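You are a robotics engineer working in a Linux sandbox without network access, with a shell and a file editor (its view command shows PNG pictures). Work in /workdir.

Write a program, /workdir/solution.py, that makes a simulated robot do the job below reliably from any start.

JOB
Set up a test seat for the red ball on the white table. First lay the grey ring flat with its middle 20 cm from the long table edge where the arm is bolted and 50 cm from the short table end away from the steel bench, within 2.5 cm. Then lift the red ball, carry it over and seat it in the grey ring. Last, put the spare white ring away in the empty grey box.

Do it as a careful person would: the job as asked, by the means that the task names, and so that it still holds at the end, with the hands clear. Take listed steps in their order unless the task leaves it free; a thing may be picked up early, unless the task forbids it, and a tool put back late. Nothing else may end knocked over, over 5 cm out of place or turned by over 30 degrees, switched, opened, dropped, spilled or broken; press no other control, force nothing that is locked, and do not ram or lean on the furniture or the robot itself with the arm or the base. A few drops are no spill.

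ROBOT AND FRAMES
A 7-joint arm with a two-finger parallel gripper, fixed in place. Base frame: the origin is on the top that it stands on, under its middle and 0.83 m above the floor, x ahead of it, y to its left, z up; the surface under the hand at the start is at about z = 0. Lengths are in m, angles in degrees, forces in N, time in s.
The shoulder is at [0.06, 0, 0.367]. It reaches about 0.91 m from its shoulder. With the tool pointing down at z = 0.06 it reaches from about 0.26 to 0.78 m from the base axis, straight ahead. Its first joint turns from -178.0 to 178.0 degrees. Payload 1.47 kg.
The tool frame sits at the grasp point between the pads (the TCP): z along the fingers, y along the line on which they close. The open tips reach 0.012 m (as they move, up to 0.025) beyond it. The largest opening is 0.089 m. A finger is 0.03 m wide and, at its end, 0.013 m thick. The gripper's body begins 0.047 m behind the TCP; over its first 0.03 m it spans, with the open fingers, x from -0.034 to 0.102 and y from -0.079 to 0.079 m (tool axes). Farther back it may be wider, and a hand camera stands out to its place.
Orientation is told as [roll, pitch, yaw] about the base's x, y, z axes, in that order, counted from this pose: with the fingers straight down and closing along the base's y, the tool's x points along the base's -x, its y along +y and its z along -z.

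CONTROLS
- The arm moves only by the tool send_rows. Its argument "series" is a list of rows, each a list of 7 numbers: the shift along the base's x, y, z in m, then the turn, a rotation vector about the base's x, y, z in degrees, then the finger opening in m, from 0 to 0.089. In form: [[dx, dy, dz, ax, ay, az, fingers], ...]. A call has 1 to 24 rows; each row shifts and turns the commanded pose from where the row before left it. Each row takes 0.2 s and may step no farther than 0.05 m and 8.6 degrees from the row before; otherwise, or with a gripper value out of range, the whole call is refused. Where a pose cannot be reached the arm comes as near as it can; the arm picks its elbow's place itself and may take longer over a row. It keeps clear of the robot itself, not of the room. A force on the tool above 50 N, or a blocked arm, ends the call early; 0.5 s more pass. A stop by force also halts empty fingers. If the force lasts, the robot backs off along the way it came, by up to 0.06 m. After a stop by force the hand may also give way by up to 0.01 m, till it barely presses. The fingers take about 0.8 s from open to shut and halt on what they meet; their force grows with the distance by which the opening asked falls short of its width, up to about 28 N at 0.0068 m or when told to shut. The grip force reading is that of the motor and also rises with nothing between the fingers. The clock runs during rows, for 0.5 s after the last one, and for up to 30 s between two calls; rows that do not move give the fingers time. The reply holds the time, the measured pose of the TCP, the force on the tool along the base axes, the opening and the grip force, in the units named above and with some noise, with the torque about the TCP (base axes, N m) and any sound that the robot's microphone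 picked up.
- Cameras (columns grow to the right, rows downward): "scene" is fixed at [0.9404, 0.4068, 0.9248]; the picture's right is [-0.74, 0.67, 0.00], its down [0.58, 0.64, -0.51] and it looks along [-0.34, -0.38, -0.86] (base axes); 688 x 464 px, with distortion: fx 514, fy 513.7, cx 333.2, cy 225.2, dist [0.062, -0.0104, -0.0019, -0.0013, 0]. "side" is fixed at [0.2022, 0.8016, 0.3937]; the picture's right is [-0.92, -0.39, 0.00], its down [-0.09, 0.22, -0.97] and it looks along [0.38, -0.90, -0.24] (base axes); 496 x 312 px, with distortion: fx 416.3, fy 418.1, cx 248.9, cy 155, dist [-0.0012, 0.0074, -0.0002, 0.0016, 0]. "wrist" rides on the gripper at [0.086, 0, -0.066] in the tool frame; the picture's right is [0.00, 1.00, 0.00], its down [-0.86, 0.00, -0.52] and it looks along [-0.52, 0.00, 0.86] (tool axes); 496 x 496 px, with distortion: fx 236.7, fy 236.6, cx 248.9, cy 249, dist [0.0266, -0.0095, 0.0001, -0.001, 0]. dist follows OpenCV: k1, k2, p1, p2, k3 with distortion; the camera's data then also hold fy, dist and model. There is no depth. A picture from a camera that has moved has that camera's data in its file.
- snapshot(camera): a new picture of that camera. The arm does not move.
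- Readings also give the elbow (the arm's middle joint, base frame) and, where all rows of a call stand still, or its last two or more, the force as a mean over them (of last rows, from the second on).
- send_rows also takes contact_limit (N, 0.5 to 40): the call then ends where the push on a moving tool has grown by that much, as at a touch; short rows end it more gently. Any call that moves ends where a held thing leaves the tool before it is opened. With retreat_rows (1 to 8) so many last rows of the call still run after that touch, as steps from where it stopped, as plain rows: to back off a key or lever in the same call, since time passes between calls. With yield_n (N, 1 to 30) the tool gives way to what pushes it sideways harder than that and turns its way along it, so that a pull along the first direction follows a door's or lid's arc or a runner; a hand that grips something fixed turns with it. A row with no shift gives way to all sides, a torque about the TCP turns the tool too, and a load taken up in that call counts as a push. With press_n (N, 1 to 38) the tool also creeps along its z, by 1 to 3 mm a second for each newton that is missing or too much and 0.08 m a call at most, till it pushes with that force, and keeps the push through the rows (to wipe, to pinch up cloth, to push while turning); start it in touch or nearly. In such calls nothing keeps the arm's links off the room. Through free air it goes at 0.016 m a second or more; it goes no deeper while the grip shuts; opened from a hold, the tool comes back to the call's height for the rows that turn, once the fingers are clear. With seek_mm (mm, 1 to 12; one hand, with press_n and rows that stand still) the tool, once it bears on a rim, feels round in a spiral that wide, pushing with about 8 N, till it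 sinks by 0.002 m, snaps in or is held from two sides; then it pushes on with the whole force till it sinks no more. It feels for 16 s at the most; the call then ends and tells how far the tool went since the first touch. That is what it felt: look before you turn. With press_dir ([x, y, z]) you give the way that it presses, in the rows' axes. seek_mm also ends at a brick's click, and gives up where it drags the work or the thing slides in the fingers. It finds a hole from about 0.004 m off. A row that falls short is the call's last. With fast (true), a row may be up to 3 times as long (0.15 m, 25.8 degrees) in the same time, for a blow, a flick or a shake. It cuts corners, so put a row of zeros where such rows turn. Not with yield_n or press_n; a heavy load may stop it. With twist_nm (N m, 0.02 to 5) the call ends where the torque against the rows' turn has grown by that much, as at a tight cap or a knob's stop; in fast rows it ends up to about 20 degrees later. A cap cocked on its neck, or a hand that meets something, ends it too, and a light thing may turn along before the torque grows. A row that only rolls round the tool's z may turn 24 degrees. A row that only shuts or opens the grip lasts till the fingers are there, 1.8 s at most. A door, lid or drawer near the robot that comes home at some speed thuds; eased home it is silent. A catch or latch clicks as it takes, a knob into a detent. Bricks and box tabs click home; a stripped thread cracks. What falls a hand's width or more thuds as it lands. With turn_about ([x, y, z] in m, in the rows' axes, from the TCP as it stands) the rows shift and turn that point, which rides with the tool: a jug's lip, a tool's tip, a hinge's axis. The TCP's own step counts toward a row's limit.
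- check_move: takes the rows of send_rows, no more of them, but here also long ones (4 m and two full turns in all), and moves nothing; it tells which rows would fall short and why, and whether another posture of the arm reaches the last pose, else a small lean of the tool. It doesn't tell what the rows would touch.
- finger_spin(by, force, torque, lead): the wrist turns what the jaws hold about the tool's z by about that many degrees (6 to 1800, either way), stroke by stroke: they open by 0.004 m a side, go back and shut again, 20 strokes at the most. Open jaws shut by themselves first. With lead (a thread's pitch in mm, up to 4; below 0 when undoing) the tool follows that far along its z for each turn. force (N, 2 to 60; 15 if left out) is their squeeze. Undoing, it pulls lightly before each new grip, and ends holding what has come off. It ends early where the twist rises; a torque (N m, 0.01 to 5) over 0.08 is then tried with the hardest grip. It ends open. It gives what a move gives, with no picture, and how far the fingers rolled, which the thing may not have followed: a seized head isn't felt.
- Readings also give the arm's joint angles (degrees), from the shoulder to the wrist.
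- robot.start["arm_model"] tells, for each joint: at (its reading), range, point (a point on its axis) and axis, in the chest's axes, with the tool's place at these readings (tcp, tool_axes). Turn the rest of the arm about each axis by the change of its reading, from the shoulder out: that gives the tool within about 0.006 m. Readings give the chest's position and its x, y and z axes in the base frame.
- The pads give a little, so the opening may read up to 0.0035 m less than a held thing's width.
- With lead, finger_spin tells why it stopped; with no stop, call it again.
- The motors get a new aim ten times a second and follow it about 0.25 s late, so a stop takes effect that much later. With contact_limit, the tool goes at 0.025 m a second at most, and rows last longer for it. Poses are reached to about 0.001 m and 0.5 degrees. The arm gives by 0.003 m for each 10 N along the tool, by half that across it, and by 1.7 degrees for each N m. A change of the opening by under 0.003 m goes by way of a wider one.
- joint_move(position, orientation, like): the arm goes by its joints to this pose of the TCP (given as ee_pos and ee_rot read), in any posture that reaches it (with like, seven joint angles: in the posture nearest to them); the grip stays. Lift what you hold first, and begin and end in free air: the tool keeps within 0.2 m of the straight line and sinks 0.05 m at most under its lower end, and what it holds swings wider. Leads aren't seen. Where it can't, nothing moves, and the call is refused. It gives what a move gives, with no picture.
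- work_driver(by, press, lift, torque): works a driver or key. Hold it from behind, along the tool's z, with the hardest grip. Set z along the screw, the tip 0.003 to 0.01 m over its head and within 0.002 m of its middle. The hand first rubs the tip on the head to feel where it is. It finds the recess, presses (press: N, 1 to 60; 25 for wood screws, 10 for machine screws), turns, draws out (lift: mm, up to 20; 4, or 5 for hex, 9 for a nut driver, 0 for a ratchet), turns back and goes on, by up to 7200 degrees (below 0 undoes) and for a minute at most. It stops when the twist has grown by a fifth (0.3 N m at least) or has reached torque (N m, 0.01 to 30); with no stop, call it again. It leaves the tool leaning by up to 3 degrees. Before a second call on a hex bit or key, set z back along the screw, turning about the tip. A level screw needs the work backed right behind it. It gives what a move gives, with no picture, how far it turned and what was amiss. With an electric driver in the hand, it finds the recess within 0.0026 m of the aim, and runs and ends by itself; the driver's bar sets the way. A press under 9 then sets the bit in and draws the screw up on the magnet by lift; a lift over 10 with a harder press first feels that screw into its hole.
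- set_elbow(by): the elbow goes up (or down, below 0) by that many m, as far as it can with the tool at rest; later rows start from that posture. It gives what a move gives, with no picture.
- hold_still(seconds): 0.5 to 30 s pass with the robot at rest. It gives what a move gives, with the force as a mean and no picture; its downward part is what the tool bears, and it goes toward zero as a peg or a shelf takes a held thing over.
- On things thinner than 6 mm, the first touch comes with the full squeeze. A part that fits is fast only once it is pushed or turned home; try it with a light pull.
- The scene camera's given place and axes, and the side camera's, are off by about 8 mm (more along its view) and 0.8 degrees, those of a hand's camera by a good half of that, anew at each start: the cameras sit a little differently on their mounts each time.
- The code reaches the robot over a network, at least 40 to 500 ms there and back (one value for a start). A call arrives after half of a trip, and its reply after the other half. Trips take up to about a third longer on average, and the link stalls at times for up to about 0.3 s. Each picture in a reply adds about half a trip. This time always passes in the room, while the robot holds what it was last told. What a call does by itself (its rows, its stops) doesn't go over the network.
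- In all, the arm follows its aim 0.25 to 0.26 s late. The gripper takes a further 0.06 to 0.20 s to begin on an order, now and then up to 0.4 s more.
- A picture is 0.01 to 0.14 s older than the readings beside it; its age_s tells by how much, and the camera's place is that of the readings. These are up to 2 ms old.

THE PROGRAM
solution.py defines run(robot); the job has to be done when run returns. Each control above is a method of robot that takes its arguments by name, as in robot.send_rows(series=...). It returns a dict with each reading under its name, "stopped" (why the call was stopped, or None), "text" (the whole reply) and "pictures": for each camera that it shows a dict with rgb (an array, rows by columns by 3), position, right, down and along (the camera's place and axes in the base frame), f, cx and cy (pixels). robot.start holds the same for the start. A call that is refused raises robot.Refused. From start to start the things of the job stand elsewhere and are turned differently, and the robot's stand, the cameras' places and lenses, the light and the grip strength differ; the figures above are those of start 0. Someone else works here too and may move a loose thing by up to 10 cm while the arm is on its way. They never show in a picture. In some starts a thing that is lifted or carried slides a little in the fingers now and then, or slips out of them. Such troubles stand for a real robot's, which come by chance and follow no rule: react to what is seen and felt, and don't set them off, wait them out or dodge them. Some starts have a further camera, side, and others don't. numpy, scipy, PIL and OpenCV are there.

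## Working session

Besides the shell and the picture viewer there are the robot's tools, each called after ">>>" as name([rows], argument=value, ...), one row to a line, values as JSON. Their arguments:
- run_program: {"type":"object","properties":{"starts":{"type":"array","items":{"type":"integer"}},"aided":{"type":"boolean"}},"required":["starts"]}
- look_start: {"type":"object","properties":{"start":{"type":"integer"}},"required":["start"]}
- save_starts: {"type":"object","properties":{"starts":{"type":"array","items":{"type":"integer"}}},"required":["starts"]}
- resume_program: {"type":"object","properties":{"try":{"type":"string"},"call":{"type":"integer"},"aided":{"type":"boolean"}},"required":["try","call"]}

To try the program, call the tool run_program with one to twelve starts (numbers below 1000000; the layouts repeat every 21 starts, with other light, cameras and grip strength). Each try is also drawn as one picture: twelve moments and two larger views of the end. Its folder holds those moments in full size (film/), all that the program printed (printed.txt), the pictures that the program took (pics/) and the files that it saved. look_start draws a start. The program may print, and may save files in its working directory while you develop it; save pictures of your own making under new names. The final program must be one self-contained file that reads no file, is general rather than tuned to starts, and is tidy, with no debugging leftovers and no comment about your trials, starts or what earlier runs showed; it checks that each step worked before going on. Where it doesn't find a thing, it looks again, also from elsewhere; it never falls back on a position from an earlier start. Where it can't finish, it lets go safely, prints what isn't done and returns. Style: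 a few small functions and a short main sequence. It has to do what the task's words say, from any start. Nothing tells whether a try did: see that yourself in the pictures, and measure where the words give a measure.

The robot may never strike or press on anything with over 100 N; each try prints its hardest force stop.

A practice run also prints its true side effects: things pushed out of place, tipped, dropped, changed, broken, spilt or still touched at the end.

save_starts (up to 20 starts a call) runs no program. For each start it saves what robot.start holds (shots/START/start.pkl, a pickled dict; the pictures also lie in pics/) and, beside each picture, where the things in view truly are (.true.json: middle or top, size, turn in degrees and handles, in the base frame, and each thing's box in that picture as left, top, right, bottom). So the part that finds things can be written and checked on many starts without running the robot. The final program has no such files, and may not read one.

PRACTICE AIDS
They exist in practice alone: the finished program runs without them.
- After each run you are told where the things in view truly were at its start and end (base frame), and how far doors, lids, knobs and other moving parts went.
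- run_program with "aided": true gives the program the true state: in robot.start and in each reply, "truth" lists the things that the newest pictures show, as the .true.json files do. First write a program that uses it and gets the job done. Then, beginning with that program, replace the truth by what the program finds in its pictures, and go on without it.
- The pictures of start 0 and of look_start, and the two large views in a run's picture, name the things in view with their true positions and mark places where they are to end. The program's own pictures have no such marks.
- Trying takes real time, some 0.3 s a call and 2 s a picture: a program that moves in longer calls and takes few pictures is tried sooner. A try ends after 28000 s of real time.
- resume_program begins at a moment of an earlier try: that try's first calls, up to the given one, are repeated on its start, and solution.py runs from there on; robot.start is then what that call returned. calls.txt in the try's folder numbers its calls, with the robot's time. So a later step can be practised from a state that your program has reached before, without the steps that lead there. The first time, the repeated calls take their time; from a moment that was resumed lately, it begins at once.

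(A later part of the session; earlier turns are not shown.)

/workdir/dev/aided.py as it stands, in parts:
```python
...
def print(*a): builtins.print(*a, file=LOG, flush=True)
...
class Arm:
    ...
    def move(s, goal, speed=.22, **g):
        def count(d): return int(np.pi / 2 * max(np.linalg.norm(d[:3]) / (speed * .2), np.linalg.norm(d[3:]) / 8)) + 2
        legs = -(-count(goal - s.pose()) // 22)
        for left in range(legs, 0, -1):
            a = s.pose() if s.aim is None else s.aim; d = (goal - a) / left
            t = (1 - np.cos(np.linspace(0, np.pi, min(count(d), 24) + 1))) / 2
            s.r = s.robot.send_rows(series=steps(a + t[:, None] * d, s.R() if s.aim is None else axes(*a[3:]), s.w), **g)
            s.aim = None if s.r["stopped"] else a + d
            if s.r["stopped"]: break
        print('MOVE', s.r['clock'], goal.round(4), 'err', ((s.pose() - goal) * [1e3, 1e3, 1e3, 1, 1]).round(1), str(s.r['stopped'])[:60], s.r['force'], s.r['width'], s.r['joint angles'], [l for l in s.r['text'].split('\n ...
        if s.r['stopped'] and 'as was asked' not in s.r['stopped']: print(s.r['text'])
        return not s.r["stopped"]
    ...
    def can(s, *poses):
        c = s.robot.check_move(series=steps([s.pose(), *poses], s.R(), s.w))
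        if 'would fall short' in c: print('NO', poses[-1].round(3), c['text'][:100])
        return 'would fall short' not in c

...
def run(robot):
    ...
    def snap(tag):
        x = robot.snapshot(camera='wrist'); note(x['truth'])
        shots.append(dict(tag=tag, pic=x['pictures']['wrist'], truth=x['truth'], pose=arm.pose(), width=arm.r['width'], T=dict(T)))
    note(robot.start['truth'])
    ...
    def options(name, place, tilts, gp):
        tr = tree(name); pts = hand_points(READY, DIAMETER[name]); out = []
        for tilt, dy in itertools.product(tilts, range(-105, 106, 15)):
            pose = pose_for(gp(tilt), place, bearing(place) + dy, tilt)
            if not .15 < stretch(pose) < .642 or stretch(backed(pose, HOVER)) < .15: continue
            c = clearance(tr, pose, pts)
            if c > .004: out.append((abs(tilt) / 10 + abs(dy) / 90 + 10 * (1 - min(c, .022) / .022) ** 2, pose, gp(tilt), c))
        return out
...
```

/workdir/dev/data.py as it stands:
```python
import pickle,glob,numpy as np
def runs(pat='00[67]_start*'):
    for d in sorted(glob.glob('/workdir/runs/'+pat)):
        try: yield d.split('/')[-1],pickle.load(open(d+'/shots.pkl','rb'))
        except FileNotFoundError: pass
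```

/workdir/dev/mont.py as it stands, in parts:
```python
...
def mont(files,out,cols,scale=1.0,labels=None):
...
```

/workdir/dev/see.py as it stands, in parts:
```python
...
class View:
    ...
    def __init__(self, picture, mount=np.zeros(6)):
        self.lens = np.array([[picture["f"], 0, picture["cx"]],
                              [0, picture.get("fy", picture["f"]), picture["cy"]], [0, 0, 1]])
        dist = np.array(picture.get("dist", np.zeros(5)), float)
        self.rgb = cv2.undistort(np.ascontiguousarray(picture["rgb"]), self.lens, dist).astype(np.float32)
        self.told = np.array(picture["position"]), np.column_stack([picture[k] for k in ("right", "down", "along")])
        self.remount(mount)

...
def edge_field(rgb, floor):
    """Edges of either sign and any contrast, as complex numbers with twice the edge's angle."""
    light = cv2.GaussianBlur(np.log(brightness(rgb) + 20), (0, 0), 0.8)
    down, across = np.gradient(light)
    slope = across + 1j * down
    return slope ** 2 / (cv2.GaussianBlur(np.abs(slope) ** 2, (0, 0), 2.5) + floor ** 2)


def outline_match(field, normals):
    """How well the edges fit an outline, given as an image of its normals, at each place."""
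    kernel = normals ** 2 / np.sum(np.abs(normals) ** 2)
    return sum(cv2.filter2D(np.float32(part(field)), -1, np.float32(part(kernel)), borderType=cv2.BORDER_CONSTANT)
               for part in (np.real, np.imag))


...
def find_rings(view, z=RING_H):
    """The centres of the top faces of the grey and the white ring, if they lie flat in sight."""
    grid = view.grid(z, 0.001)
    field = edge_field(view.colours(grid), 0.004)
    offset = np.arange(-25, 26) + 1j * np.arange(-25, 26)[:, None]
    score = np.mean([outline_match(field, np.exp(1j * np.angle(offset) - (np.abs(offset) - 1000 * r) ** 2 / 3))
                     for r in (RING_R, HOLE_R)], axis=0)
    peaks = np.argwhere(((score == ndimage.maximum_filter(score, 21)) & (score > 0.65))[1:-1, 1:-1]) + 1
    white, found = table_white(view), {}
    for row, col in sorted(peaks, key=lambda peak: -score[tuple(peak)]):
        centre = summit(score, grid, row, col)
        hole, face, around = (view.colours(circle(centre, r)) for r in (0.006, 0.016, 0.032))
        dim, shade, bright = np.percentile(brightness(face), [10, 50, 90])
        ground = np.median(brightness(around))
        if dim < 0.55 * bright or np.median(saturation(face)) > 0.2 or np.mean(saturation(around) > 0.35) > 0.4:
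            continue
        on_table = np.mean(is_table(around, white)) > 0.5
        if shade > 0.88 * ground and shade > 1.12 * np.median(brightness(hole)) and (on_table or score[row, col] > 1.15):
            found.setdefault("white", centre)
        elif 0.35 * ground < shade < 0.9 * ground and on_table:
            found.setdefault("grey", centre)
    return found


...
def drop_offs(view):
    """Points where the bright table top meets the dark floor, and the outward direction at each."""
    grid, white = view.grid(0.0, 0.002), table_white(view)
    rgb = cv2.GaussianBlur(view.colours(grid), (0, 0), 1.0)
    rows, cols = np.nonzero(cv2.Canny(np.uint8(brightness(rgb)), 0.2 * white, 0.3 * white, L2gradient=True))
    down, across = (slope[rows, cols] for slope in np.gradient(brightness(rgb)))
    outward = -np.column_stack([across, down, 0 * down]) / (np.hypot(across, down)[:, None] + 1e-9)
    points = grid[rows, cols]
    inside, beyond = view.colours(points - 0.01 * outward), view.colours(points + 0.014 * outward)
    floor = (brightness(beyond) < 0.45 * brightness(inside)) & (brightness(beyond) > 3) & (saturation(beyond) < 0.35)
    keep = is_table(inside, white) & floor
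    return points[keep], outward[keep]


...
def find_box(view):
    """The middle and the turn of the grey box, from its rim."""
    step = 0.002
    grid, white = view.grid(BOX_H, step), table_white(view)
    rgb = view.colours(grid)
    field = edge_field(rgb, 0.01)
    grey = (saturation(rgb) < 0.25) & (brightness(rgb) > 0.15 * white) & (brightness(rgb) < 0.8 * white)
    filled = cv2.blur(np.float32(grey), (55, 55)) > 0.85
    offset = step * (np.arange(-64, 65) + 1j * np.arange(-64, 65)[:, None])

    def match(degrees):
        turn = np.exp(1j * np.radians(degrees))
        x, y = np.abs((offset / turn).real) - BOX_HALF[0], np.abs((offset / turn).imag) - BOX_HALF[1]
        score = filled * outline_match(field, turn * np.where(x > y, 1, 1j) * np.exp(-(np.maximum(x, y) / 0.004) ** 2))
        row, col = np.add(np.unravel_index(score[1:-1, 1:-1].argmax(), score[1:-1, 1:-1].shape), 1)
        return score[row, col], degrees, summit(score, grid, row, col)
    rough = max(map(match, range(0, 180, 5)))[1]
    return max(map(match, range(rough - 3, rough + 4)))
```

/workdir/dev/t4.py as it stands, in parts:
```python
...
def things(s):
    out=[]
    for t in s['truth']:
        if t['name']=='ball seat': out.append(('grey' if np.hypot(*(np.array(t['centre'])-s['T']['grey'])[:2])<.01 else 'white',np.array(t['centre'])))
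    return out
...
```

View /workdir/dev/m0.png

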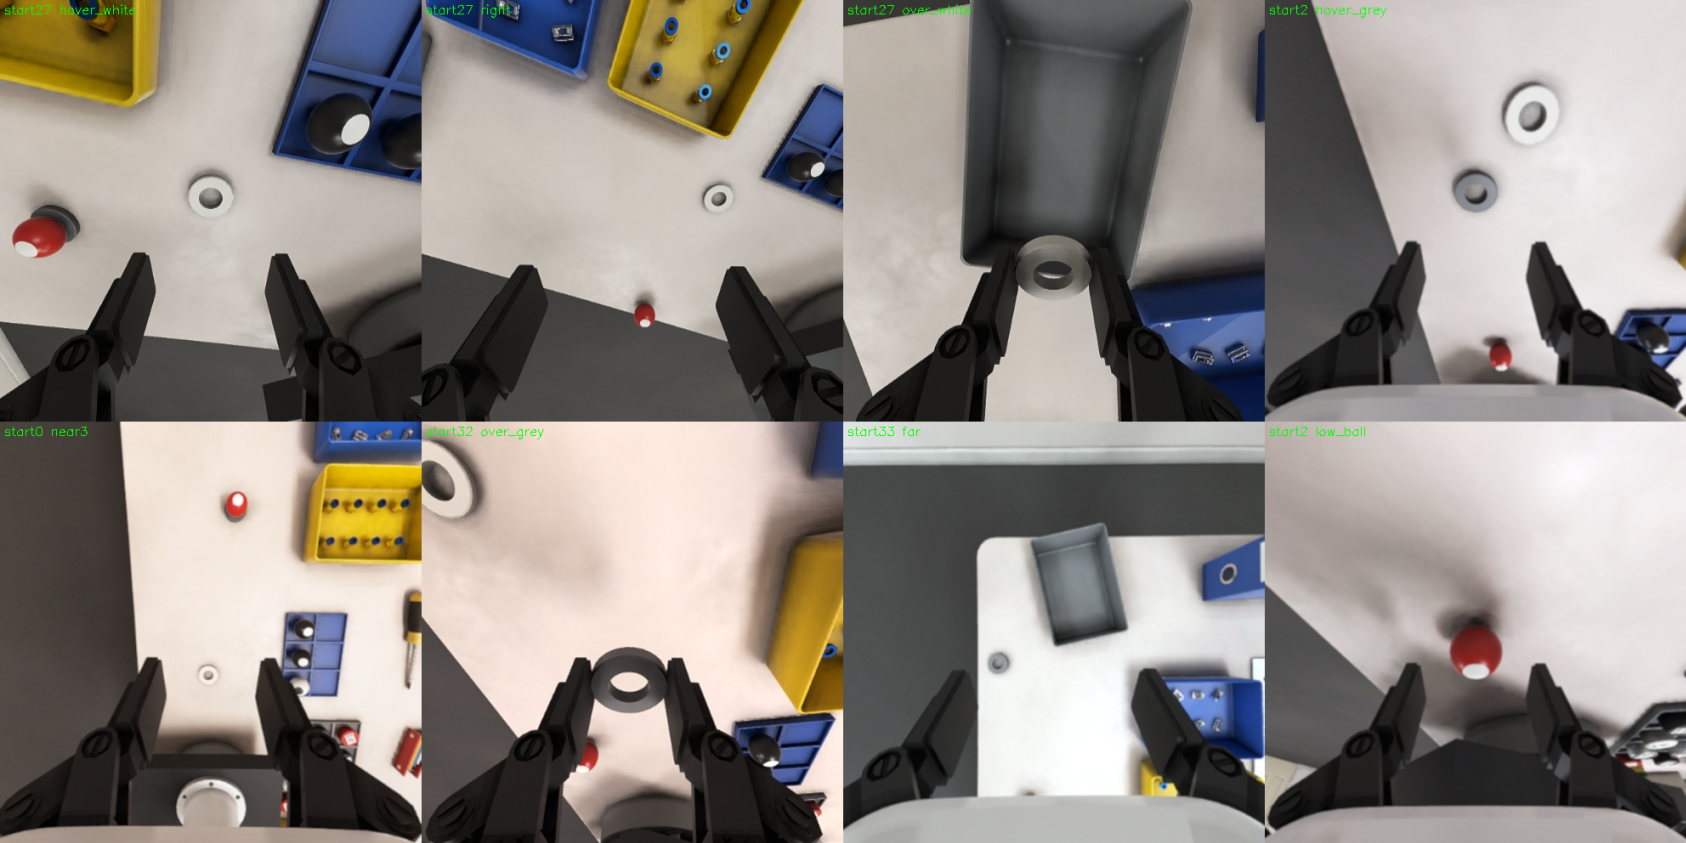

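```bash
cd /workdir; head -8 runs/007_start26/calls.txt | cut -c1-250; cat > dev/final.py <<'E'
"""Lay the grey ring at its place, seat the red ball in it and put the white ring in the grey box.

Everything is measured with the wrist camera. A pose is (x, y, z, yaw, tilt): at tilt 0 the fingers
point down, yaw is the direction in which the camera stands out, and a tilt swings the fingers that way.
"""
import contextlib
import itertools
from typing import NamedTuple

import cv2
import numpy as np
from numpy.linalg import norm
from scipy import ndimage, optimize
from scipy.spatial.transform import Rotation

# The job and the sizes of its things
GREY, BALL, WHITE, BOX = "grey ring", "red ball", "white ring", "grey box"
FROM_EDGE, FROM_END = 0.20, 0.50
RING_R, HOLE_R, RING_H, BALL_R, SEATED_Z = 0.021, 0.0105, 0.008, 0.019, 0.024
BOX_HALF, BOX_H, BOX_FLOOR = np.array([0.07, 0.10]), 0.06, 0.004
RADIUS = {GREY: RING_R, BALL: BALL_R, WHITE: RING_R}

# The robot, and how it is moved
UP = np.array([0.0, 0.0, 1.0])
SHOULDER = np.array([0.06, 0.0, 0.367])
CAMERA = np.array([0.086, 0.0, -0.066])
STAND = ((-0.14, 0.137), (-0.137, 0.212), (0.065, 0.10))
OPEN, READY, LIFT, CARRY_SPEED = 0.089, 0.062, 0.09, 0.12
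ROUNDS = 12

# Places for the camera: along the table, in from its long edge, height, yaw from the table's, tilt
VIEWPOINTS = [(0.80, 0.16, 0.42, 0, 31), (0.45, 0.16, 0.42, 0, 20), (0.50, 0.00, 0.30, 70, 10),
              (0.50, 0.30, 0.30, -70, 10), (0.38, 0.12, 0.28, 0, 0), (0.62, 0.14, 0.28, 0, 20),
              (0.85, 0.16, 0.33, 0, 40), (0.60, 0.36, 0.45, 0, 25)]


class Trouble(Exception):
    """Something did not go as planned; the hand is cleared and the table looked over again."""


# ---------------------------------------------------------------- geometry

def distance(a, b):
    return norm((a - b)[..., :2], axis=-1)


def heading(degrees):
    return np.array([np.cos(np.radians(degrees)), np.sin(np.radians(degrees)), 0.0])


def bearing(point):
    return np.degrees(np.arctan2(point[1], point[0] - SHOULDER[0]))


def circle(centre, radius):
    return centre + radius * np.array([heading(degrees) for degrees in range(0, 360, 10)])


def lattice(spans, step):
    lines = [np.linspace(low, high, round((high - low) / step) + 1) for low, high in spans]
    return np.stack(np.meshgrid(*lines), -1).reshape(-1, len(spans))


def faces(spans, step, count=3):
    """Points on those faces of a block that are square to its first so many axes."""
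    points = lattice(spans, step)
    return points[np.isclose(points[:, :count, None], np.array(spans)[:count]).any((1, 2))]


def axes(yaw, tilt):
    return Rotation.from_euler("ZY", [yaw, -tilt], degrees=True).as_matrix() @ np.diag([1.0, -1.0, -1.0])


def pose_for(tool_point, place, yaw, tilt):
    """The pose that brings a point of the tool frame to a place."""
    return np.r_[place - axes(yaw, tilt) @ tool_point, yaw, tilt]


def backed(pose, length):
    return np.r_[pose[:3] - length * axes(*pose[3:])[:, 2], pose[3:]]


def lifted(pose, height=LIFT):
    """The pose drawn back along the fingers till it is that much higher."""
    return backed(pose, height / np.cos(np.radians(pose[4])))


# ---------------------------------------------------------------- the arm

class Hold(NamedTuple):
    """What is in the fingers, where its middle is in the tool frame, and the tilt at which it is level."""
    name: str
    point: np.ndarray
    tilt: float


class Arm:
    def __init__(self, robot):
        self.robot, self.state = robot, robot.start
        self.opening, self.hold, self.stopped_at = OPEN, None, []

    def frame(self):
        return Rotation.from_euler("xyz", self.state["ee_rot"], degrees=True).as_matrix() @ np.diag([-1.0, 1.0, -1.0])

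    def pose(self):
        frame, outward = self.frame(), bearing(self.state["ee_pos"])
        yaw, tilt = np.degrees([np.arctan2(frame[0, 1], -frame[1, 1]), np.arcsin(frame[2, 0])])
        return np.r_[self.state["ee_pos"], outward + (yaw - outward + 180) % 360 - 180, tilt]

    def rows(self, poses):
        """The rows that lead from the measured pose through these."""
        shifts = np.diff([self.pose(), *poses], axis=0)[:, :3]
        frames = Rotation.from_matrix([self.frame(), *(axes(*pose[3:]) for pose in poses)])
        turns = (frames[1:] * frames[:-1].inv()).as_rotvec(degrees=True)
        return np.c_[shifts, turns, np.full(len(poses), self.opening)].tolist()

    def reaches(self, *poses):
        return "would fall short" not in self.robot.check_move(series=self.rows(poses))

    def send(self, series, **guard):
        self.state = self.robot.send_rows(series=series, **guard)
        if self.hold and self.state["width"] < 0.025:
            name, self.hold = self.hold.name, None
            raise Trouble(f"the {name} slipped out of the fingers")

    def move(self, goal, speed=0.22, touch_ends=False, **guard):
        """Go straight to a pose, starting and stopping softly."""
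        def row_count(way):
            return int(np.pi / 2 * max(norm(way[:3]) / (0.2 * speed), norm(way[3:]) / 8)) + 2

        for legs_left in range(row_count(goal - self.pose()) // 22 + 1, 0, -1):
            way = (goal - self.pose()) / legs_left
            shares = (1 - np.cos(np.linspace(0, np.pi, min(row_count(way), 24) + 1)[1:])) / 2
            self.send(self.rows(self.pose() + np.outer(shares, way)), **guard)
            if self.state["stopped"]:
                break
        if touch_ends and self.state["stopped"] and norm((goal - self.pose())[:3]) < 0.03:
            return
        if self.state["stopped"] or norm((goal - self.pose())[:3]) > 0.015:
            self.stopped_at.append(goal)
            raise Trouble(self.state["stopped"] or "the arm fell short")

    def unwind(self, pose):
        """Take up a pose in free air with the elbow straight up, from where it drifts in straight moves."""
        turn = Rotation.from_matrix(axes(*pose[3:]) @ np.diag([-1.0, 1.0, -1.0])).as_euler("xyz", degrees=True)
        with contextlib.suppress(self.robot.Refused):
            self.state = self.robot.joint_move(position=pose[:3].tolist(), orientation=turn.tolist(),
                                               like=[float(bearing(pose)), -30, 0, 140, 0, 41, 0])

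    def grip(self, opening):
        if opening != self.opening:
            self.opening = opening
            self.send([[0, 0, 0, 0, 0, 0, opening]])

    def let_go(self):
        opening, self.hold = 2 * RADIUS[self.hold.name] + 0.014, None
        self.grip(opening)

    def rise(self):
        missing = LIFT + 0.025 - self.pose()[2]
        if missing > 0.01:
            self.move(lifted(self.pose(), missing), speed=0.1)


# ---------------------------------------------------------------- pictures

class View:
    """An undistorted picture, with the camera's pose corrected for the error of its mount."""

    def __init__(self, picture, mount):
        self.lens = np.array([[picture["f"], 0, picture["cx"]],
                              [0, picture.get("fy", picture["f"]), picture["cy"]], [0, 0, 1]])
        distortion = np.array(picture.get("dist", np.zeros(5)), float)
        self.rgb = cv2.undistort(np.ascontiguousarray(picture["rgb"]), self.lens, distortion).astype(np.float32)
        self.white = np.percentile(brightness(self.rgb)[saturation(self.rgb) < 0.3], 85)
        self.told = np.array(picture["position"]), np.column_stack([picture[k] for k in ("right", "down", "along")])
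        self.remount(mount)

    def remount(self, mount):
        origin, frame = self.told
        self.origin = origin + frame @ mount[:3]
        self.frame = frame @ Rotation.from_rotvec(mount[3:]).as_matrix()

    def pixels(self, points):
        seen = (points - self.origin) @ self.frame @ self.lens.T
        return np.where(seen[..., 2:] > 0.01, seen[..., :2] / np.maximum(seen[..., 2:], 0.01), -99)

    def rays(self, pixels):
        rays = np.insert(np.asarray(pixels, float), 2, 1, axis=-1) @ np.linalg.inv(self.lens).T @ self.frame.T
        return rays / norm(rays, axis=-1, keepdims=True)

    def on_level(self, points, z):
        """Where the lines of sight through these points meet the height z."""
        sight = points - self.origin
        return self.origin + sight * (z - self.origin[2]) / np.minimum(sight[..., 2:], -1e-3)

    def shows(self, points):
        """Which points are in the picture and not behind the open hand."""
        pixels = self.pixels(points)
        across, down = np.moveaxis((pixels - self.lens[:2, 2]) / self.lens[0, 0], -1, 0)
        inside = np.all((pixels > 5) & (pixels < np.subtract(self.rgb.shape[1::-1], 5)), axis=-1)
        return inside & ((down < 0.17) | ((down < 0.75) & (np.abs(across) < 0.33)))

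    def colours(self, points):
        pixels = self.pixels(points).astype(np.float32)
        return cv2.remap(self.rgb, pixels.reshape(-1, *pixels.shape[-2:]), None, cv2.INTER_LINEAR).reshape(points.shape)

    def like_table(self, rgb):
        return (brightness(rgb) > 0.55 * self.white) & (saturation(rgb) < 0.35)

    def grid(self, z, step):
        """Points at the height z that the picture may show, in rows (y) and columns (x)."""
        half = min(1.4 * self.origin[2], 0.5)
        x, y = np.meshgrid(*[np.arange(-half, half, step)] * 2)
        return self.on_level(self.origin + self.frame[:, 2], z) + np.stack([x, y, 0 * x], -1)


def brightness(rgb):
    return rgb.mean(-1)


def saturation(rgb):
    return np.ptp(rgb, axis=-1) / (rgb.max(-1) + 10)


def edge_field(rgb, faintest):
    """Edges of either sign and any contrast, as complex numbers with twice the edge's angle."""
    down, across = np.gradient(cv2.GaussianBlur(np.log(brightness(rgb) + 20), (0, 0), 0.8))
    slope = across + 1j * down
    return slope ** 2 / (cv2.GaussianBlur(np.abs(slope) ** 2, (0, 0), 2.5) + faintest ** 2)


def outline_match(field, normals):
    """How well the edges fit an outline, given as an image of its normals, at each place."""
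    kernel = normals ** 2 / np.sum(np.abs(normals) ** 2)
    return sum(cv2.filter2D(np.float32(part(field)), -1, np.float32(part(kernel)), borderType=cv2.BORDER_CONSTANT)
               for part in (np.real, np.imag))


def summits(score, grid, least):
    """The peaks of a score, highest first, each with its place finer than the grid."""
    def offset(before, top, after):
        return 0.5 * (before - after) / min(before - 2 * top + after, -1e-9) * norm(grid[0, 1] - grid[0, 0])

    peaks = np.argwhere(((score == ndimage.maximum_filter(score, 21)) & (score > least))[1:-1, 1:-1]) + 1
    for row, col in sorted(peaks, key=lambda peak: -score[tuple(peak)]):
        finer = [offset(*score[row, col - 1:col + 2]), offset(*score[row - 1:row + 2, col]), 0]
        yield score[row, col], grid[row, col] + finer


def find_rings(view):
    """The middles of the grey and the white ring, if they lie flat in sight."""
    grid = view.grid(RING_H, 0.001)
    field = edge_field(view.colours(grid), 0.004)
    offset = np.arange(-25, 26) + 1j * np.arange(-25, 26)[:, None]
    score = np.mean([outline_match(field, np.exp(1j * np.angle(offset) - (np.abs(offset) - 1000 * radius) ** 2 / 3))
                     for radius in (RING_R, HOLE_R)], axis=0)
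    found = {}
    for fit, top in summits(score, grid, 0.65):
        hole, face, around = (view.colours(circle(top, radius)) for radius in (0.006, 0.016, 0.032))
        dim, shade, bright = np.percentile(brightness(face), [10, 50, 90])
        if dim < 0.55 * bright or np.median(saturation(face)) > 0.2 or np.mean(saturation(around) > 0.35) > 0.4:
            continue
        ground, on_table = np.median(brightness(around)), np.mean(view.like_table(around)) > 0.5
        if shade > 0.88 * ground and shade > 1.12 * np.median(brightness(hole)) and (on_table or fit > 1.15):
            found.setdefault(WHITE, top - UP * RING_H / 2)
        elif 0.35 * ground < shade < 0.9 * ground and on_table:
            found.setdefault(GREY, top - UP * RING_H / 2)
    return found


def find_ball(view, least_free=0.55):
    """The middle of a round red patch of the ball's size, with at least that share of bare table round it."""
    red, green, blue = np.moveaxis(cv2.GaussianBlur(view.rgb, (0, 0), 0.7), -1, 0)
    mask = np.uint8(red > 1.5 * np.maximum(green, blue) + 8)
    found = {}
    for contour in cv2.findContours(mask, cv2.RETR_EXTERNAL, cv2.CHAIN_APPROX_NONE)[0]:
        hull = cv2.convexHull(contour)[:, 0]
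        if len(hull) < 8:
            continue
        rays = view.rays(hull)
        axis = np.linalg.lstsq(rays, np.ones(len(rays)), rcond=None)[0]
        angles = np.arccos(np.clip(rays @ axis / norm(axis), -1, 1))
        by_size = view.origin + axis / norm(axis) * BALL_R / np.sin(angles.mean())
        place = view.on_level(by_size, BALL_R)
        outline = circle(0, BALL_R) @ np.linalg.svd(axis[None])[2][[1, 2, 0]]
        whole = cv2.contourArea(hull) > 0.7 * cv2.contourArea(np.float32(view.pixels(by_size + outline)))
        on_table = norm(place - by_size) < 0.2 * norm(place - view.origin)
        free = np.mean(view.like_table(view.colours(by_size + 1.4 * outline)))
        if angles.std() < 0.06 * angles.mean() and whole and on_table and free > least_free:
            found, least_free = {BALL: place}, free
    return found


def find_box(view, table):
    """The middle of the grey box's rim, followed by its turn."""
    grid = view.grid(BOX_H, 0.002)
    rgb = view.colours(grid)
    field = edge_field(rgb, 0.01)
    grey = (saturation(rgb) < 0.25) & (brightness(rgb) > 0.15 * view.white) & (brightness(rgb) < 0.8 * view.white)
    possible = (cv2.blur(np.float32(grey), (55, 55)) > 0.85) & table.covers(grid, 0.02)
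    offset = 0.002 * (np.arange(-64, 65) + 1j * np.arange(-64, 65)[:, None])

    def match(degrees):
        turn = np.exp(1j * np.radians(degrees))
        x, y = np.abs((offset / turn).real) - BOX_HALF[0], np.abs((offset / turn).imag) - BOX_HALF[1]
        return possible * outline_match(field, turn * np.where(x > y, 1, 1j) * np.exp(-(np.maximum(x, y) / 0.004) ** 2))

    rough = max(range(0, 180, 5), key=lambda degrees: match(degrees).max())
    turn = max(range(rough - 3, rough + 4), key=lambda degrees: match(degrees).max())
    for _, middle in summits(match(turn), grid, 0.7):
        return {BOX: np.r_[middle, turn]}
    return {}


def calibrate(views):
    """The error of the camera's mount that makes all views agree on where the things lie."""
    sightings = [(name, view, view.pixels(place), place[2])
                 for view in views for name, place in (find_rings(view) | find_ball(view)).items()]

    def misfit(mount):
        errors = [mount / np.repeat([0.004, 0.008], 3)]
        for view in views:
            view.remount(mount)
        for thing in sorted({name for name, *_ in sightings}):
            places = [view.on_level(view.origin + view.rays(pixel), z) for name, view, pixel, z in sightings
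                      if name == thing]
            errors += [(a - b)[:2] / (0.001 * len(places) ** 0.5) for a, b in itertools.combinations(places, 2)]
        return np.concatenate(errors)

    mount = np.zeros(6)
    for scale in (3, 1):
        mount = optimize.least_squares(misfit, mount, loss="cauchy", f_scale=scale, x_scale=0.005).x
    for view in views:
        view.remount(mount)
    return mount


# ---------------------------------------------------------------- the table

class Table(NamedTuple):
    """Measures run from the foot, on the long edge beside the arm: along that edge, inward and up."""
    foot: np.ndarray
    frame: np.ndarray
    end: float

    def point(self, measures):
        return self.foot + np.asarray(measures) @ self.frame

    def covers(self, points, margin=0.0):
        along, inward, _ = np.moveaxis((points - self.foot) @ self.frame.T, -1, 0)
        return (inward > margin) & (along < self.end - margin)


def drop_offs(view):
    """Points where the bright table top meets the dark floor, and the outward direction at each."""
    grid = view.grid(0.0, 0.002)
    light = brightness(cv2.GaussianBlur(view.colours(grid), (0, 0), 1.0))
    edges = cv2.Canny(np.uint8(light), 0.2 * view.white, 0.3 * view.white, L2gradient=True) > 0
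    points, (down, across) = grid[edges], (slope[edges] for slope in np.gradient(light))
    outward = -np.column_stack([across, down, 0 * down]) / (np.hypot(across, down)[:, None] + 1e-9)
    inside, beyond = view.colours(points - 0.01 * outward), view.colours(points + 0.014 * outward)
    floor = (brightness(beyond) < 0.45 * brightness(inside)) & (saturation(beyond) < 0.35)
    keep = view.like_table(inside) & floor & view.shows(points + 0.014 * outward) & (distance(points, 0) > 0.3)
    return points[keep], outward[keep]


def best_line(points, outward, normal, nearest, farthest):
    """The points of the best supported edge that faces along the normal, within a range from the base."""
    offsets, facing = points @ normal, outward @ normal > 0.97
    counts, bins = np.histogram(offsets[facing], np.arange(nearest, farthest, 0.004))
    offset = bins[np.convolve(counts, [1, 1, 1], "same").argmax()] + 0.002
    return points[facing & (np.abs(offsets - offset) < 0.008)]


def find_table(views):
    """The long edge by the arm and the end ahead, which has bare floor beyond it (infinite till seen)."""
    points, outward = map(np.vstack, zip(*map(drop_offs, views)))
    edge = max((best_line(points, outward, heading(degrees), 0.03, 0.35) for degrees in range(360)), key=len)
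    if len(edge) < 150:
        return None
    along = np.linalg.svd(edge - edge.mean(0), full_matrices=False)[2][0]
    along *= np.sign(along[0])
    foot = edge.mean(0) - (edge.mean(0) @ along) * along
    end = best_line(points, outward, along, 0.6, 1.6)
    return Table(foot, np.array([along, -foot / norm(foot), UP]), np.median(end @ along) if len(end) > 30 else np.inf)


def find_clutter(views, table):
    """Points low over the table that some view shows before something coloured, and none before a plain ground."""
    points = table.point(lattice([(0, table.end), (0, 0.5), (0.008, 0.072)], 0.008))
    coloured, plain = np.zeros((2, len(points)), bool)
    for view in views:
        rgb = np.vstack([view.colours(part) for part in np.array_split(points, 16)])
        counts = view.shows(points) & table.covers(view.on_level(points, 0.0)) & (rgb.max(-1) > 0.2 * view.white)
        coloured |= counts & (saturation(rgb) > 0.35)
        plain |= counts & view.like_table(rgb)
    return points[coloured & ~plain]


# ---------------------------------------------------------------- what is known

class Scene:
    """The table and the things on it, as the wrist camera has last shown them."""

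    def __init__(self, arm):
        self.arm, self.mount, self.things = arm, np.zeros(6), {}
        self.table = self.goal = self.clutter = None

    def view(self):
        return View(self.arm.robot.snapshot(camera="wrist")["pictures"]["wrist"], self.mount)

    def view_from(self, table, viewpoint):
        *measures, yaw, tilt = viewpoint
        yaw += np.degrees(np.arctan2(table.frame[0, 1], table.frame[0, 0]))
        self.arm.grip(OPEN)
        self.arm.move(pose_for(CAMERA, table.point(measures), yaw, tilt))
        if abs(self.arm.state["joint angles"][2]) > 15:
            self.arm.unwind(self.arm.pose())
        return self.view()

    def survey(self):
        """Find the table's edge from high up, then measure the table and its clutter from nearer by."""
        views, table = [], None
        for yaw in (0, 45, -45):
            self.arm.unwind(pose_for(CAMERA, 0.49 * heading(yaw) + 0.52 * UP, yaw, 31))
            views.append(self.view())
            if table := find_table(views):
                break
        for count, viewpoint in enumerate(VIEWPOINTS if table else [], 1):
            views.append(self.view_from(table, viewpoint))
            if count >= 4:
                self.mount = calibrate(views)
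                table = find_table(views) or table
                if np.isfinite(table.end):
                    break
        else:
            raise Trouble("the table's edges were not found")
        self.table, self.goal = table, table.point([table.end - FROM_END, FROM_EDGE, RING_H / 2])
        self.clutter = find_clutter(views, table)
        for place in (place for view in views for place in find_ball(view).values()):
            self.clutter = self.clutter[distance(self.clutter, place) > 2 * BALL_R]

    def sightings(self, view, least_free=0.55):
        """The rings and the ball in a view. A ball over the grey ring's last place is taken to hide that ring."""
        found = find_rings(view) | find_ball(view, least_free)
        if BALL in found and GREY in self.things:
            seated = view.on_level(found[BALL], SEATED_Z)
            if all(distance(seated, ring) < RING_R for ring in (self.things[GREY], found.get(GREY, seated))):
                found |= {BALL: seated, GREY: self.things[GREY]}
        return {name: place for name, place in found.items() if self.table.covers(place)}

    def review(self):
        """Look the table over till every thing has been seen, trusting the steepest sight of each."""
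        slants = {}
        for count, viewpoint in enumerate(VIEWPOINTS, 1):
            view = self.view_from(self.table, viewpoint)
            found = self.sightings(view) | ({} if BOX in slants else find_box(view, self.table))
            for name, place in found.items():
                slant = distance(place[:3], view.origin) / view.origin[2]
                if slant < slants.get(name, 0.9):
                    slants[name], self.things[name] = slant, place
            if count >= 2 and len(slants) == 4:
                break

    def recheck(self, name, expected):
        """Look from where the hand is for one thing, and tell whether it was seen near the expected place."""
        view = self.view()
        found = find_box(view, self.table) if name == BOX else self.sightings(view, least_free=0.2)
        seen = name in found and distance(found[name], expected) < 0.15
        if seen:
            self.things[name] = found[name]
        return seen

    def place_of(self, name):
        if name not in self.things:
            raise Trouble(f"the {name} was not found")
        return self.things[name]

    def near(self, name, place, within):
        return name in self.things and place is not None and distance(self.things[name], place) < within

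    def box_frame(self):
        turn = self.place_of(BOX)[3]
        return self.things[BOX][:3] * [1, 1, 0], np.array([heading(turn), heading(turn + 90), UP])

    def obstacles(self, place, target=None):
        """Points on all that stands round a place, but for the thing to be gripped and the ring under a ball."""
        parts = [faces(STAND, 0.008), self.clutter]
        if BOX in self.things:
            middle, frame = self.box_frame()
            parts.append(middle + faces([*zip(-BOX_HALF, BOX_HALF), (0, BOX_H)], 0.005, count=2) @ frame)
        for name, radius in RADIUS.items():
            if name in self.things and name != target and not (target == BALL and self.near(name, place, RING_R)):
                parts += [circle(self.things[name] + UP * height, radius)
                          for height in ((0, 0.01, 0.018) if name == BALL else (RING_H / 2,))]
        points = np.vstack(parts)
        return points[distance(points, place) < 0.25]

    def free_place(self):
        """The nearest bare spot of the table that is out of the job's way."""
        spots = self.table.point(lattice([(0.35, 0.7), (0.07, 0.25), (0, 0)], 0.02))
        for spot in sorted(spots, key=lambda spot: distance(spot, self.arm.pose()[:3])):
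            if distance(np.vstack([self.obstacles(spot), circle(self.goal, RING_R)]), spot).min() > 0.06:
                return spot
        raise Trouble("there is no free spot on the table")

    def ring_laid(self):
        return self.near(GREY, self.goal, 0.015)

    def ball_seated(self):
        return self.near(BALL, self.things.get(GREY), 0.009)

    def ring_stowed(self):
        if WHITE not in self.things or BOX not in self.things:
            return False
        middle, frame = self.box_frame()
        return np.all(np.abs(frame[:2] @ (self.things[WHITE] - middle)) < BOX_HALF)


# ---------------------------------------------------------------- choosing poses

def tip_reach(opening):
    """How far the fingertips stand out beyond the tool's origin."""
    return np.sqrt(0.055 ** 2 - (opening / 2 - 0.009) ** 2) - 0.0297


def grip_point(name, tilt):
    """Where a thing's middle is to be in the tool frame, so that the tips just clear what it lies on."""
    sin, cos = np.sin(np.radians(tilt)), np.cos(np.radians(tilt))
    x, below = (0.0, 0.013) if name == BALL else (-0.01 * np.clip(tilt / 20, -1, 1), 0.003)
    return np.array([x, 0, tip_reach(2 * RADIUS[name]) - (below - 0.015 * abs(sin) - x * sin) / cos])


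def hand_blocks(name, hold):
    """The low and high corners of blocks, in the half y > 0 of the tool frame, that hand and load sweep through."""
    radius = RADIUS[name]
    side = radius + 0.007 if hold else READY / 2
    blocks = [(-0.016, 0.016, radius, side + 0.013, tip_reach(2 * radius)), (-0.015, 0.015, 0, side + 0.022, -0.012),
              (-0.012, 0.012, 0, side + 0.034, -0.03), (-0.008, 0.008, 0, 0.086, -0.043),
              (-0.027, 0.027, 0, 0.05, -0.045), (-0.037, 0.037, 0, 0.05, -0.08),
              (-0.057, 0, 0, 0.02, -0.079), (0, 0.112, 0, 0.014, -0.059)]
    if hold:
        depth = radius if name == BALL else RING_H / 2 + radius * abs(np.sin(np.radians(hold.tilt)))
        blocks.append((hold.point[0] - radius, hold.point[0] + radius, 0, radius, hold.point[2] + depth))
    back, front, inner, outer, tip = np.transpose(blocks)
    return np.c_[back, inner, 0 * tip - 0.3], np.c_[front, outer, tip]


def clearance(obstacles, pose, blocks):
    local = (obstacles - pose[:3]) @ axes(*pose[3:])
    local[:, 1] = np.abs(local[:, 1])
    return min(norm(local - local.clip(low, high), axis=1).min(initial=1.0) for low, high in zip(*blocks))


def stretch(pose):
    """How far the arm has to span from the shoulder to the wrist."""
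    along = axes(*pose[3:])[:, 2]
    way = SHOULDER - pose[:3] + 0.247 * along
    return np.hypot(norm(np.cross(way, along)) - 0.076, way @ along)


def choose_pose(scene, name, options):
    """Of the options (cost, pose), the cheapest that the arm reaches with ease and with room round the hand."""
    arm, ranked = scene.arm, []
    obstacles, blocks = scene.obstacles(options[len(options) // 2][1][:3], name), hand_blocks(name, arm.hold)
    for cost, pose in options:
        span = min(stretch(pose), stretch(lifted(pose)))
        if span > 0.15 and stretch(pose) < 0.642 and (room := clearance(obstacles, pose, blocks)) > 0.004:
            failures = sum(norm((pose - stop) / [0.15, 0.15, 0.15, 25, 12]) < 1 for stop in arm.stopped_at)
            ranked.append((cost + 10 * max(1 - room / 0.022, 0) ** 2 + 30 * max(0.22 - span, 0) + 3 * failures, pose))
    for _, pose in sorted(ranked, key=lambda option: option[0])[:40]:
        if arm.reaches(lifted(pose), pose):
            return pose
    raise Trouble(f"there is no clear way for the hand with the {name}")


def plan_grip(scene, name):
    place = scene.place_of(name)
    return choose_pose(scene, name, [
        (abs(tilt) / 10 + abs(turn) / 90, pose_for(grip_point(name, tilt), place, bearing(place) + turn, tilt))
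        for tilt, turn in itertools.product(range(-25, 41, 5), range(-105, 106, 15))])


def plan_put(scene, place):
    """A pose that brings the held thing's middle to a place: a ring level, the ball from straight above."""
    hold = scene.arm.hold
    level = 0 if hold.name == BALL else hold.tilt
    return choose_pose(scene, hold.name, [
        (abs(lean) / 2 + abs(turn) / 90, pose_for(hold.point, place, bearing(place) + turn, level + lean))
        for lean, turn in itertools.product(range(-15, 16, 5), range(-105, 106, 15))])


def plan_stow(scene):
    """A pose with the held ring on the floor of the box, or as near to it as the arm reaches."""
    hold, (middle, frame) = scene.arm.hold, scene.box_frame()
    places = middle + lattice([(-0.03, 0.03), (-0.06, 0.06), (0.008, 0.038)], 0.01) @ frame + BOX_FLOOR * UP
    return choose_pose(scene, hold.name, [
        (abs(tilt - hold.tilt) / 30 + 250 * place[2] + 10 * distance(place, middle),
         pose_for(hold.point, place, bearing(place), tilt))
        for place, tilt in itertools.product(places, range(5, 46, 5))])


# ---------------------------------------------------------------- handling

def close_in(scene, name, plan, heights=(LIFT, LIFT / 2)):
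    """Come down toward the pose planned for a thing, and plan anew whenever it is seen to have moved."""
    arm = scene.arm
    for _ in range(8):
        place, pose, seen = scene.place_of(name), plan(), False
        for height in heights:
            if height < LIFT:
                arm.move(lifted(pose, height), contact_limit=4)
            else:
                arm.move(lifted(pose, height), speed=CARRY_SPEED if arm.hold else 0.22)
            seen |= scene.recheck(name, place)
            if distance(scene.things[name], place) > 0.007:
                break
        else:
            if seen:
                return pose + np.r_[(scene.things[name] - place)[:2], 0, 0, 0]
            del scene.things[name]
            raise Trouble(f"the {name} is not where it was")
        arm.rise()
    raise Trouble(f"the {name} keeps moving")


def pick(scene, name):
    arm = scene.arm
    arm.grip(READY)
    pose = close_in(scene, name, lambda: plan_grip(scene, name))
    arm.move(pose, contact_limit=4)
    arm.grip(0.0)
    del scene.things[name]
    if abs(arm.state["width"] - 2 * RADIUS[name]) > 0.005:
        arm.grip(READY)
        raise Trouble(f"the fingers did not close on the {name}")
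    arm.hold = Hold(name, grip_point(name, pose[4]), pose[4])
    arm.move(lifted(pose), speed=0.1)


def set_down(scene, pose, slack=0.008):
    """Lower the held thing till it touches, which may be later if it has slid, let go and see where it lies."""
    arm, hold = scene.arm, scene.arm.hold
    arm.move(lifted(pose, 0.025), contact_limit=4)
    arm.move(backed(pose, -slack), touch_ends=True, contact_limit=2)
    arm.let_go()
    arm.move(lifted(pose), speed=0.1)
    scene.recheck(hold.name, pose[:3])


def lay(scene, spot):
    """Set the held thing on a spot of the table, if that is still free."""
    name = scene.arm.hold.name
    pose = plan_put(scene, np.r_[spot[:2], BALL_R if name == BALL else RING_H / 2])
    scene.arm.move(lifted(pose), speed=CARRY_SPEED)
    for other, place in scene.sightings(scene.view()).items():
        if other != name and distance(place, spot) < 0.048:
            scene.things[other] = place
            raise Trouble(f"the {other} is in the way")
    set_down(scene, pose)


def clear_hand(scene):
    """Back away from the table, and set down whatever is still in the fingers."""
    scene.arm.rise()
    if scene.arm.hold:
        lay(scene, scene.free_place())


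def give_up_hold(scene):
    """Leave the hand empty and raised, if need be by lowering its load right where it is."""
    arm = scene.arm
    with contextlib.suppress(Trouble, arm.robot.Refused):
        clear_hand(scene)
    if arm.hold:
        with contextlib.suppress(Trouble, arm.robot.Refused):
            arm.move(arm.pose() * [1, 1, 0, 1, 1], contact_limit=3)
    if arm.hold:
        arm.let_go()
    with contextlib.suppress(Trouble, arm.robot.Refused):
        arm.rise()


# ---------------------------------------------------------------- the job

def lay_ring(scene):
    for name in (BALL, WHITE):
        if scene.near(name, scene.goal, 0.055) or scene.near(name, scene.place_of(GREY), RING_R):
            pick(scene, name)
            lay(scene, scene.free_place())
    pick(scene, GREY)
    lay(scene, scene.goal)


def seat_ball(scene):
    def plan_seat():
        if not scene.ring_laid():
            raise Trouble(f"the {GREY} has left its place")
        return plan_put(scene, np.r_[scene.things[GREY][:2], SEATED_Z])

    pick(scene, BALL)
    set_down(scene, close_in(scene, GREY, plan_seat))


def stow_ring(scene):
    scene.place_of(BOX)
    pick(scene, WHITE)
    set_down(scene, close_in(scene, BOX, lambda: plan_stow(scene), heights=[LIFT + 0.04]), slack=0.0)


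STEPS = [(lay_ring, Scene.ring_laid, "the grey ring does not lie at its place"),
         (seat_ball, Scene.ball_seated, "the red ball is not seated in the grey ring"),
         (stow_ring, Scene.ring_stowed, "the white ring is not in the grey box")]


def run(robot):
    scene = Scene(Arm(robot))
    for _ in range(ROUNDS):
        try:
            clear_hand(scene)
            if scene.table is None:
                scene.survey()
            scene.review()
            steps_left = [step for step, done, _ in STEPS if not done(scene)]
            if not steps_left:
                print("All three steps are done and checked.")
                return
            steps_left[0](scene)
        except (Trouble, robot.Refused) as trouble:
            print(f"Looking again, because {trouble}.")
    give_up_hold(scene)
    print("Not done:", "; ".join(fault for _, done, fault in STEPS if not done(scene)) or "the last check")
E
cat > dev/t10.py <<'E'
from data import *; from final import *
import time,sys
from multiprocessing import Pool
cv2.setNumThreads(1); np.set_printoptions(suppress=True,precision=1,linewidth=200)
def job(a):
    n,sh=a; S={s['tag']:s for s in sh}; T=S['far']['T']; out=n[9:]
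    views=[View(S[k]['pic'],np.zeros(6)) for k in('home','far','near','left','right')]
    t0=time.time()
    a0=find_table(views[:1])
    m=calibrate(views)
    tb=find_table(views)
    goal=tb.point([tb.end-.5,.2,0])
    cl=find_clutter(views,tb); t1=time.time()
    out+=f" mount {m*1e3} ang0 {np.degrees(np.cross(a0.frame[0],T['u'])[2]) if a0 else 99:.1f} goal {np.array([(goal-T['goal'])@T['u'],(goal-T['goal'])@T['v']])*1e3} t{t1-t0:.1f} cl{len(cl)}"
    out+='\n     '
    for tag,k in[('hover_grey','grey'),('low_grey','grey'),('over_ball','grey'),('hover_ball','ball'),('low_ball','ball'),('hover_white','white'),('low_white','white')]:
        v=View(S[tag]['pic'],m); f=find_ball(v,.2) if k=='ball' else find_rings(v); K=dict(grey=GREY,ball=BALL,white=WHITE)[k]
        out+=f" {(f[K]-S[tag]['T'][k])[:2]*1e3 if K in f else 'MISS '+tag}"
    out+='\n      box'
    for tag in('near','far','far2','over_white'):
        if tag not in S: continue
        f=find_box(View(S[tag]['pic'],m),tb); t=S[tag]['T']
        out+=f" | {(f[BOX][:3]-t['box'])[:2]*1e3} {(f[BOX][3]-t['boxyaw']+90)%180-90:.0f}" if f else ' | none'
    loc=(cl-tb.foot)@tb.frame.T; im=np.zeros((260,560,3),np.uint8)
    for u,w,z in sorted(loc.tolist(),key=lambda p:p[2]): cv2.circle(im,(int(u*500),int(w*500)),2,(255-int(z*3400),80,int(z*3400)),-1)
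    for k,c in(('grey',(128,)*3),('white',(255,)*3),('ball',(0,0,255)),('goal',(0,255,0))):
        u,w,_=tb.frame@(T[k]-tb.foot); cv2.circle(im,(int(u*500),int(w*500)),10,c,1)
    return out,im
if __name__=='__main__':
    t=time.time()
    with Pool(2) as p: R=p.map(job,list(runs()))
    print('\n'.join(r[0] for r in R))
    from mont import mont
    mont([r[1] for r in R],'m0.png',3,.9,[r[0][:2] for r in R])
    print(time.time()-t)
E
cd dev; python3 t10.py
```

```text
1 3.3 s joint_move
2 3.4 s snapshot
3 6.4 s send_rows
4 6.5 s snapshot
5 10.2 s send_rows
6 10.3 s snapshot
7 13.9 s send_rows
8 17.5 s send_rows
0 mount [ 0.6  4.6  5.4  4.5 -4.  -8.5] ang0 0.5 goal [-1.2  0.9] t5.2 cl8373
      [-0.5  0.4] [-0.5  0.5] [-1.   0.1] [-1.1 -0.1] [-1.5 -0.1] [-0.6  0.2] [-1. -0.]
      box | [-876.4  116.9] -16 | [0.7 0.7] 0 | [0.4 0.7] 0 | [-1.9  0.2] 1
2 mount [ 0.3  2.1 -2.1  3.5  3.9 -6.8] ang0 99.0 goal [-2.7  1.5] t5.0 cl10127
      [-1.2 -0.5] [-1.3 -0.8] [-0.8  0.2] [-1.9  0.1] [-2.4 -0.7] [-1.8 -0.6] [-1.5 -0.7]
      box | [-503.3 -474.7] -48 | [-0.8  1.8] 0 | [-0.8  1.6] 0 | [-2.   0.3] -1
8 mount [ 0.   2.1  4.1  0.9  3.6 -5.2] ang0 0.2 goal [-1.5  5.1] t3.9 cl7922
      [1.9 0.5] [1.9 0.3] [2.2 0.9] [2.  0.9] [1.8 0.9] [1.8 1. ] [2.1 0.9]
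      box | [-488.7  668.1] 78 | [ 1.1 -0.9] 1 | [ 1.6 -0.6] 1 | [1.5 0.6] 1
9 mount [ 0.4  2.   0.6 -4.5  7.4 -5.7] ang0 0.2 goal [-0.7  2.2] t4.2 cl7957
      [ 0.5 -0.7] [ 0.2 -0.4] [ 0.2 -1.6] [ 0.1 -1.2] [-0.1 -1.2] [ 0.4 -1.3] [ 0.3 -1.3]
      box | [-486.3  676. ] -71 | [ 0.6 -3.2] 0 | [ 0.8 -2.9] 0 | [-0.1 -1.2] 0
22 mount [-0.8  3.9  8.  -2.3 -3.6 -8.5] ang0 0.5 goal [-2.4 -0.7] t3.9 cl8689
      [ 1.  -0.8] [ 1.2 -1. ] [ 0.9 -0.4] [ 0.8 -1. ] [ 0.6 -0.7] [ 0.9 -0.9] [ 1.1 -0.6]
      box | [-858.5  301.1] -7 | [ 1.6 -2.5] 0 | [ 1.6 -2.5] 0 | [ 1.2 -0.9] 0
24 mount [ -4.5   5.7 -11.2  -2.9  -2.3  -2.9] ang0 0.3 goal [-1.4  0.9] t3.9 cl7414
      [-1.8 -0.6] [-2.4 -0.3] [-2.2 -0.6] [-1.5 -0.2] [-2.1  0.7] [-1.3 -0.3] [-1.9  0.1]
      box | [-395.5  552.2] -2 | [ 0.5 -3.2] 0 | [-0.3 -2.6] 0 | [-0.4 -1.6] 0
25 mount [  6.1  -0.3 -11.1   2.    5.6   2.2] ang0 99.0 goal [-0.2  1. ] t3.9 cl9013
      [1.4 0.9] [1.6 0.8] [1.1 1. ] [0.6 0.8] [0.3 0.6] [1.1 0.5] [ 0.6 -0. ]
      box | none | [1.8 0.9] 0 | [3.8 3.3] 1 | none
26 mount [ 1.7  0.1 -2.6  7.3 -4.1 -0.6] ang0 99.0 goal [-3.5 -0.8] t4.3 cl9454
      [ 1.9 -0.7] [ 2.  -0.4] [ 1.4 -1.4] [ 1.2 -0.8] [ 1.4 -0.5] [ 0.7 -1.3] [ 0.5 -0.6]
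      box | none | [0.3 1.2] -1 | [0.5 0.4] -1 | [2.9 0.1] 0
27 mount [-0.3 -2.5  8.4  6.1  0.1 -3. ] ang0 99.0 goal [-2.3  1.6] t4.6 cl9859
      [-2.4  0.2] [-2.   0.5] [-0.9  0.9] [-1.9  0.1] [-2.4  0.3] [-0.6  0.2] [-0.5  0.5]
      box | none | [0.6 0.1] 0 | [0.5 0.4] 0 | [-12.1  -4.9] 1
28 mount [  2.4   0.3  -1.5 -12.1  -1.3  -1.8] ang0 0.0 goal [-2.3  2.3] t4.1 cl7897
      [-1.4  1. ] [-1.5  1. ] [-1.4  0.8] [-0.7  0.8] [-1.   0.5] [-0.8  1. ] [-1.   0.5]
      box | [-923.9  -60.2] 16 | [1.4 3. ] 0 | none | none
31 mount [ 2.5 -0.2 -5.  -1.   5.6 -6.5] ang0 0.3 goal [-3.6  1.8] t4.6 cl8458
      [-1.7  0.8] [-1.4  0.4] [-2.1 -0.3] [-2.2 -0.1] [-2.  -0.2] [-1.7  0.2] [-1.4  0.2]
      box | [-556.8  607.9] -69 | [ 0.6 -0. ] 0 | [0.8 0.3] 0 | [-0.1  0.2] 0
32 mount [ 2.3  2.9  9.2  1.3  1.  -2.4] ang0 -0.0 goal [-2.3  1.2] t4.4 cl7757
      [ 0. -2.] [ 0.1 -2.5] [-0.6 -2.5] [-0.2 -2. ] [-0.2 -2.4] [ 0.3 -2.7] [ 0.1 -2.6]
      box | [-475.   674.9] -87 | [ 1. -2.] 0 | [ 0.9 -2.5] 0 | [-1.2 -1.9] 0
33 mount [ 0.6  4.7 -2.8  3.7 -0.   6.8] ang0 -0.3 goal [-2.3  2.7] t3.8 cl8516
      [-0.7  1.5] [-1.   1.5] [-1.   1.4] [-0.9  1.6] [-1.3  1.3] [-0.7  1.3] [-0.8  1.6]
      box | [-884.   -30.6] -13 | [1.5 1.1] -1 | [1.3 0.8] 0 | [-0.2  1.5] -1
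35 mount [-1.1 -0.  -2.6  4.5  3.5  3.2] ang0 0.0 goal [-1.8  1.4] t3.6 cl7878
      [-0.2  1.1] [-0.1  0.8] [0.5 0.6] [0.2 0.5] [-0.3  0.5] [0.2 0.6] [-0.2  0.6]
      box | none | [2.2 3. ] 0 | [2.5 3.7] 0 | [-0.9  1.4] 0
38 mount [-1.1  2.  -6.  -2.3  0.4  1.9] ang0 -0.0 goal [-1.4  2.7] t4.3 cl9148
      [0.3 2.3] [0. 2.] [0.2 2. ] [0.4 2.1] [0.2 2.8] [0.3 2.5] [0.3 2.2]
      box | [-941.6  -54.6] -4 | [2.1 1.9] 0 | [2.  2.3] 0 | [0.2 1.5] 0
39 mount [ -2.    3.9  -6.8 -15.8   4.   -0.7] ang0 -0.2 goal [-2.5  4. ] t4.2 cl7852
      [1.1 2.6] [1.3 2.4] [0.8 2.7] [1.2 2.6] [1.2 2.5] [0.9 3.1] [1.  2.7]
      box | none | [2.8 5.2] 0 | [2.8 5.4] -1 | [0.6 3.6] 0
117.88108682632446
```

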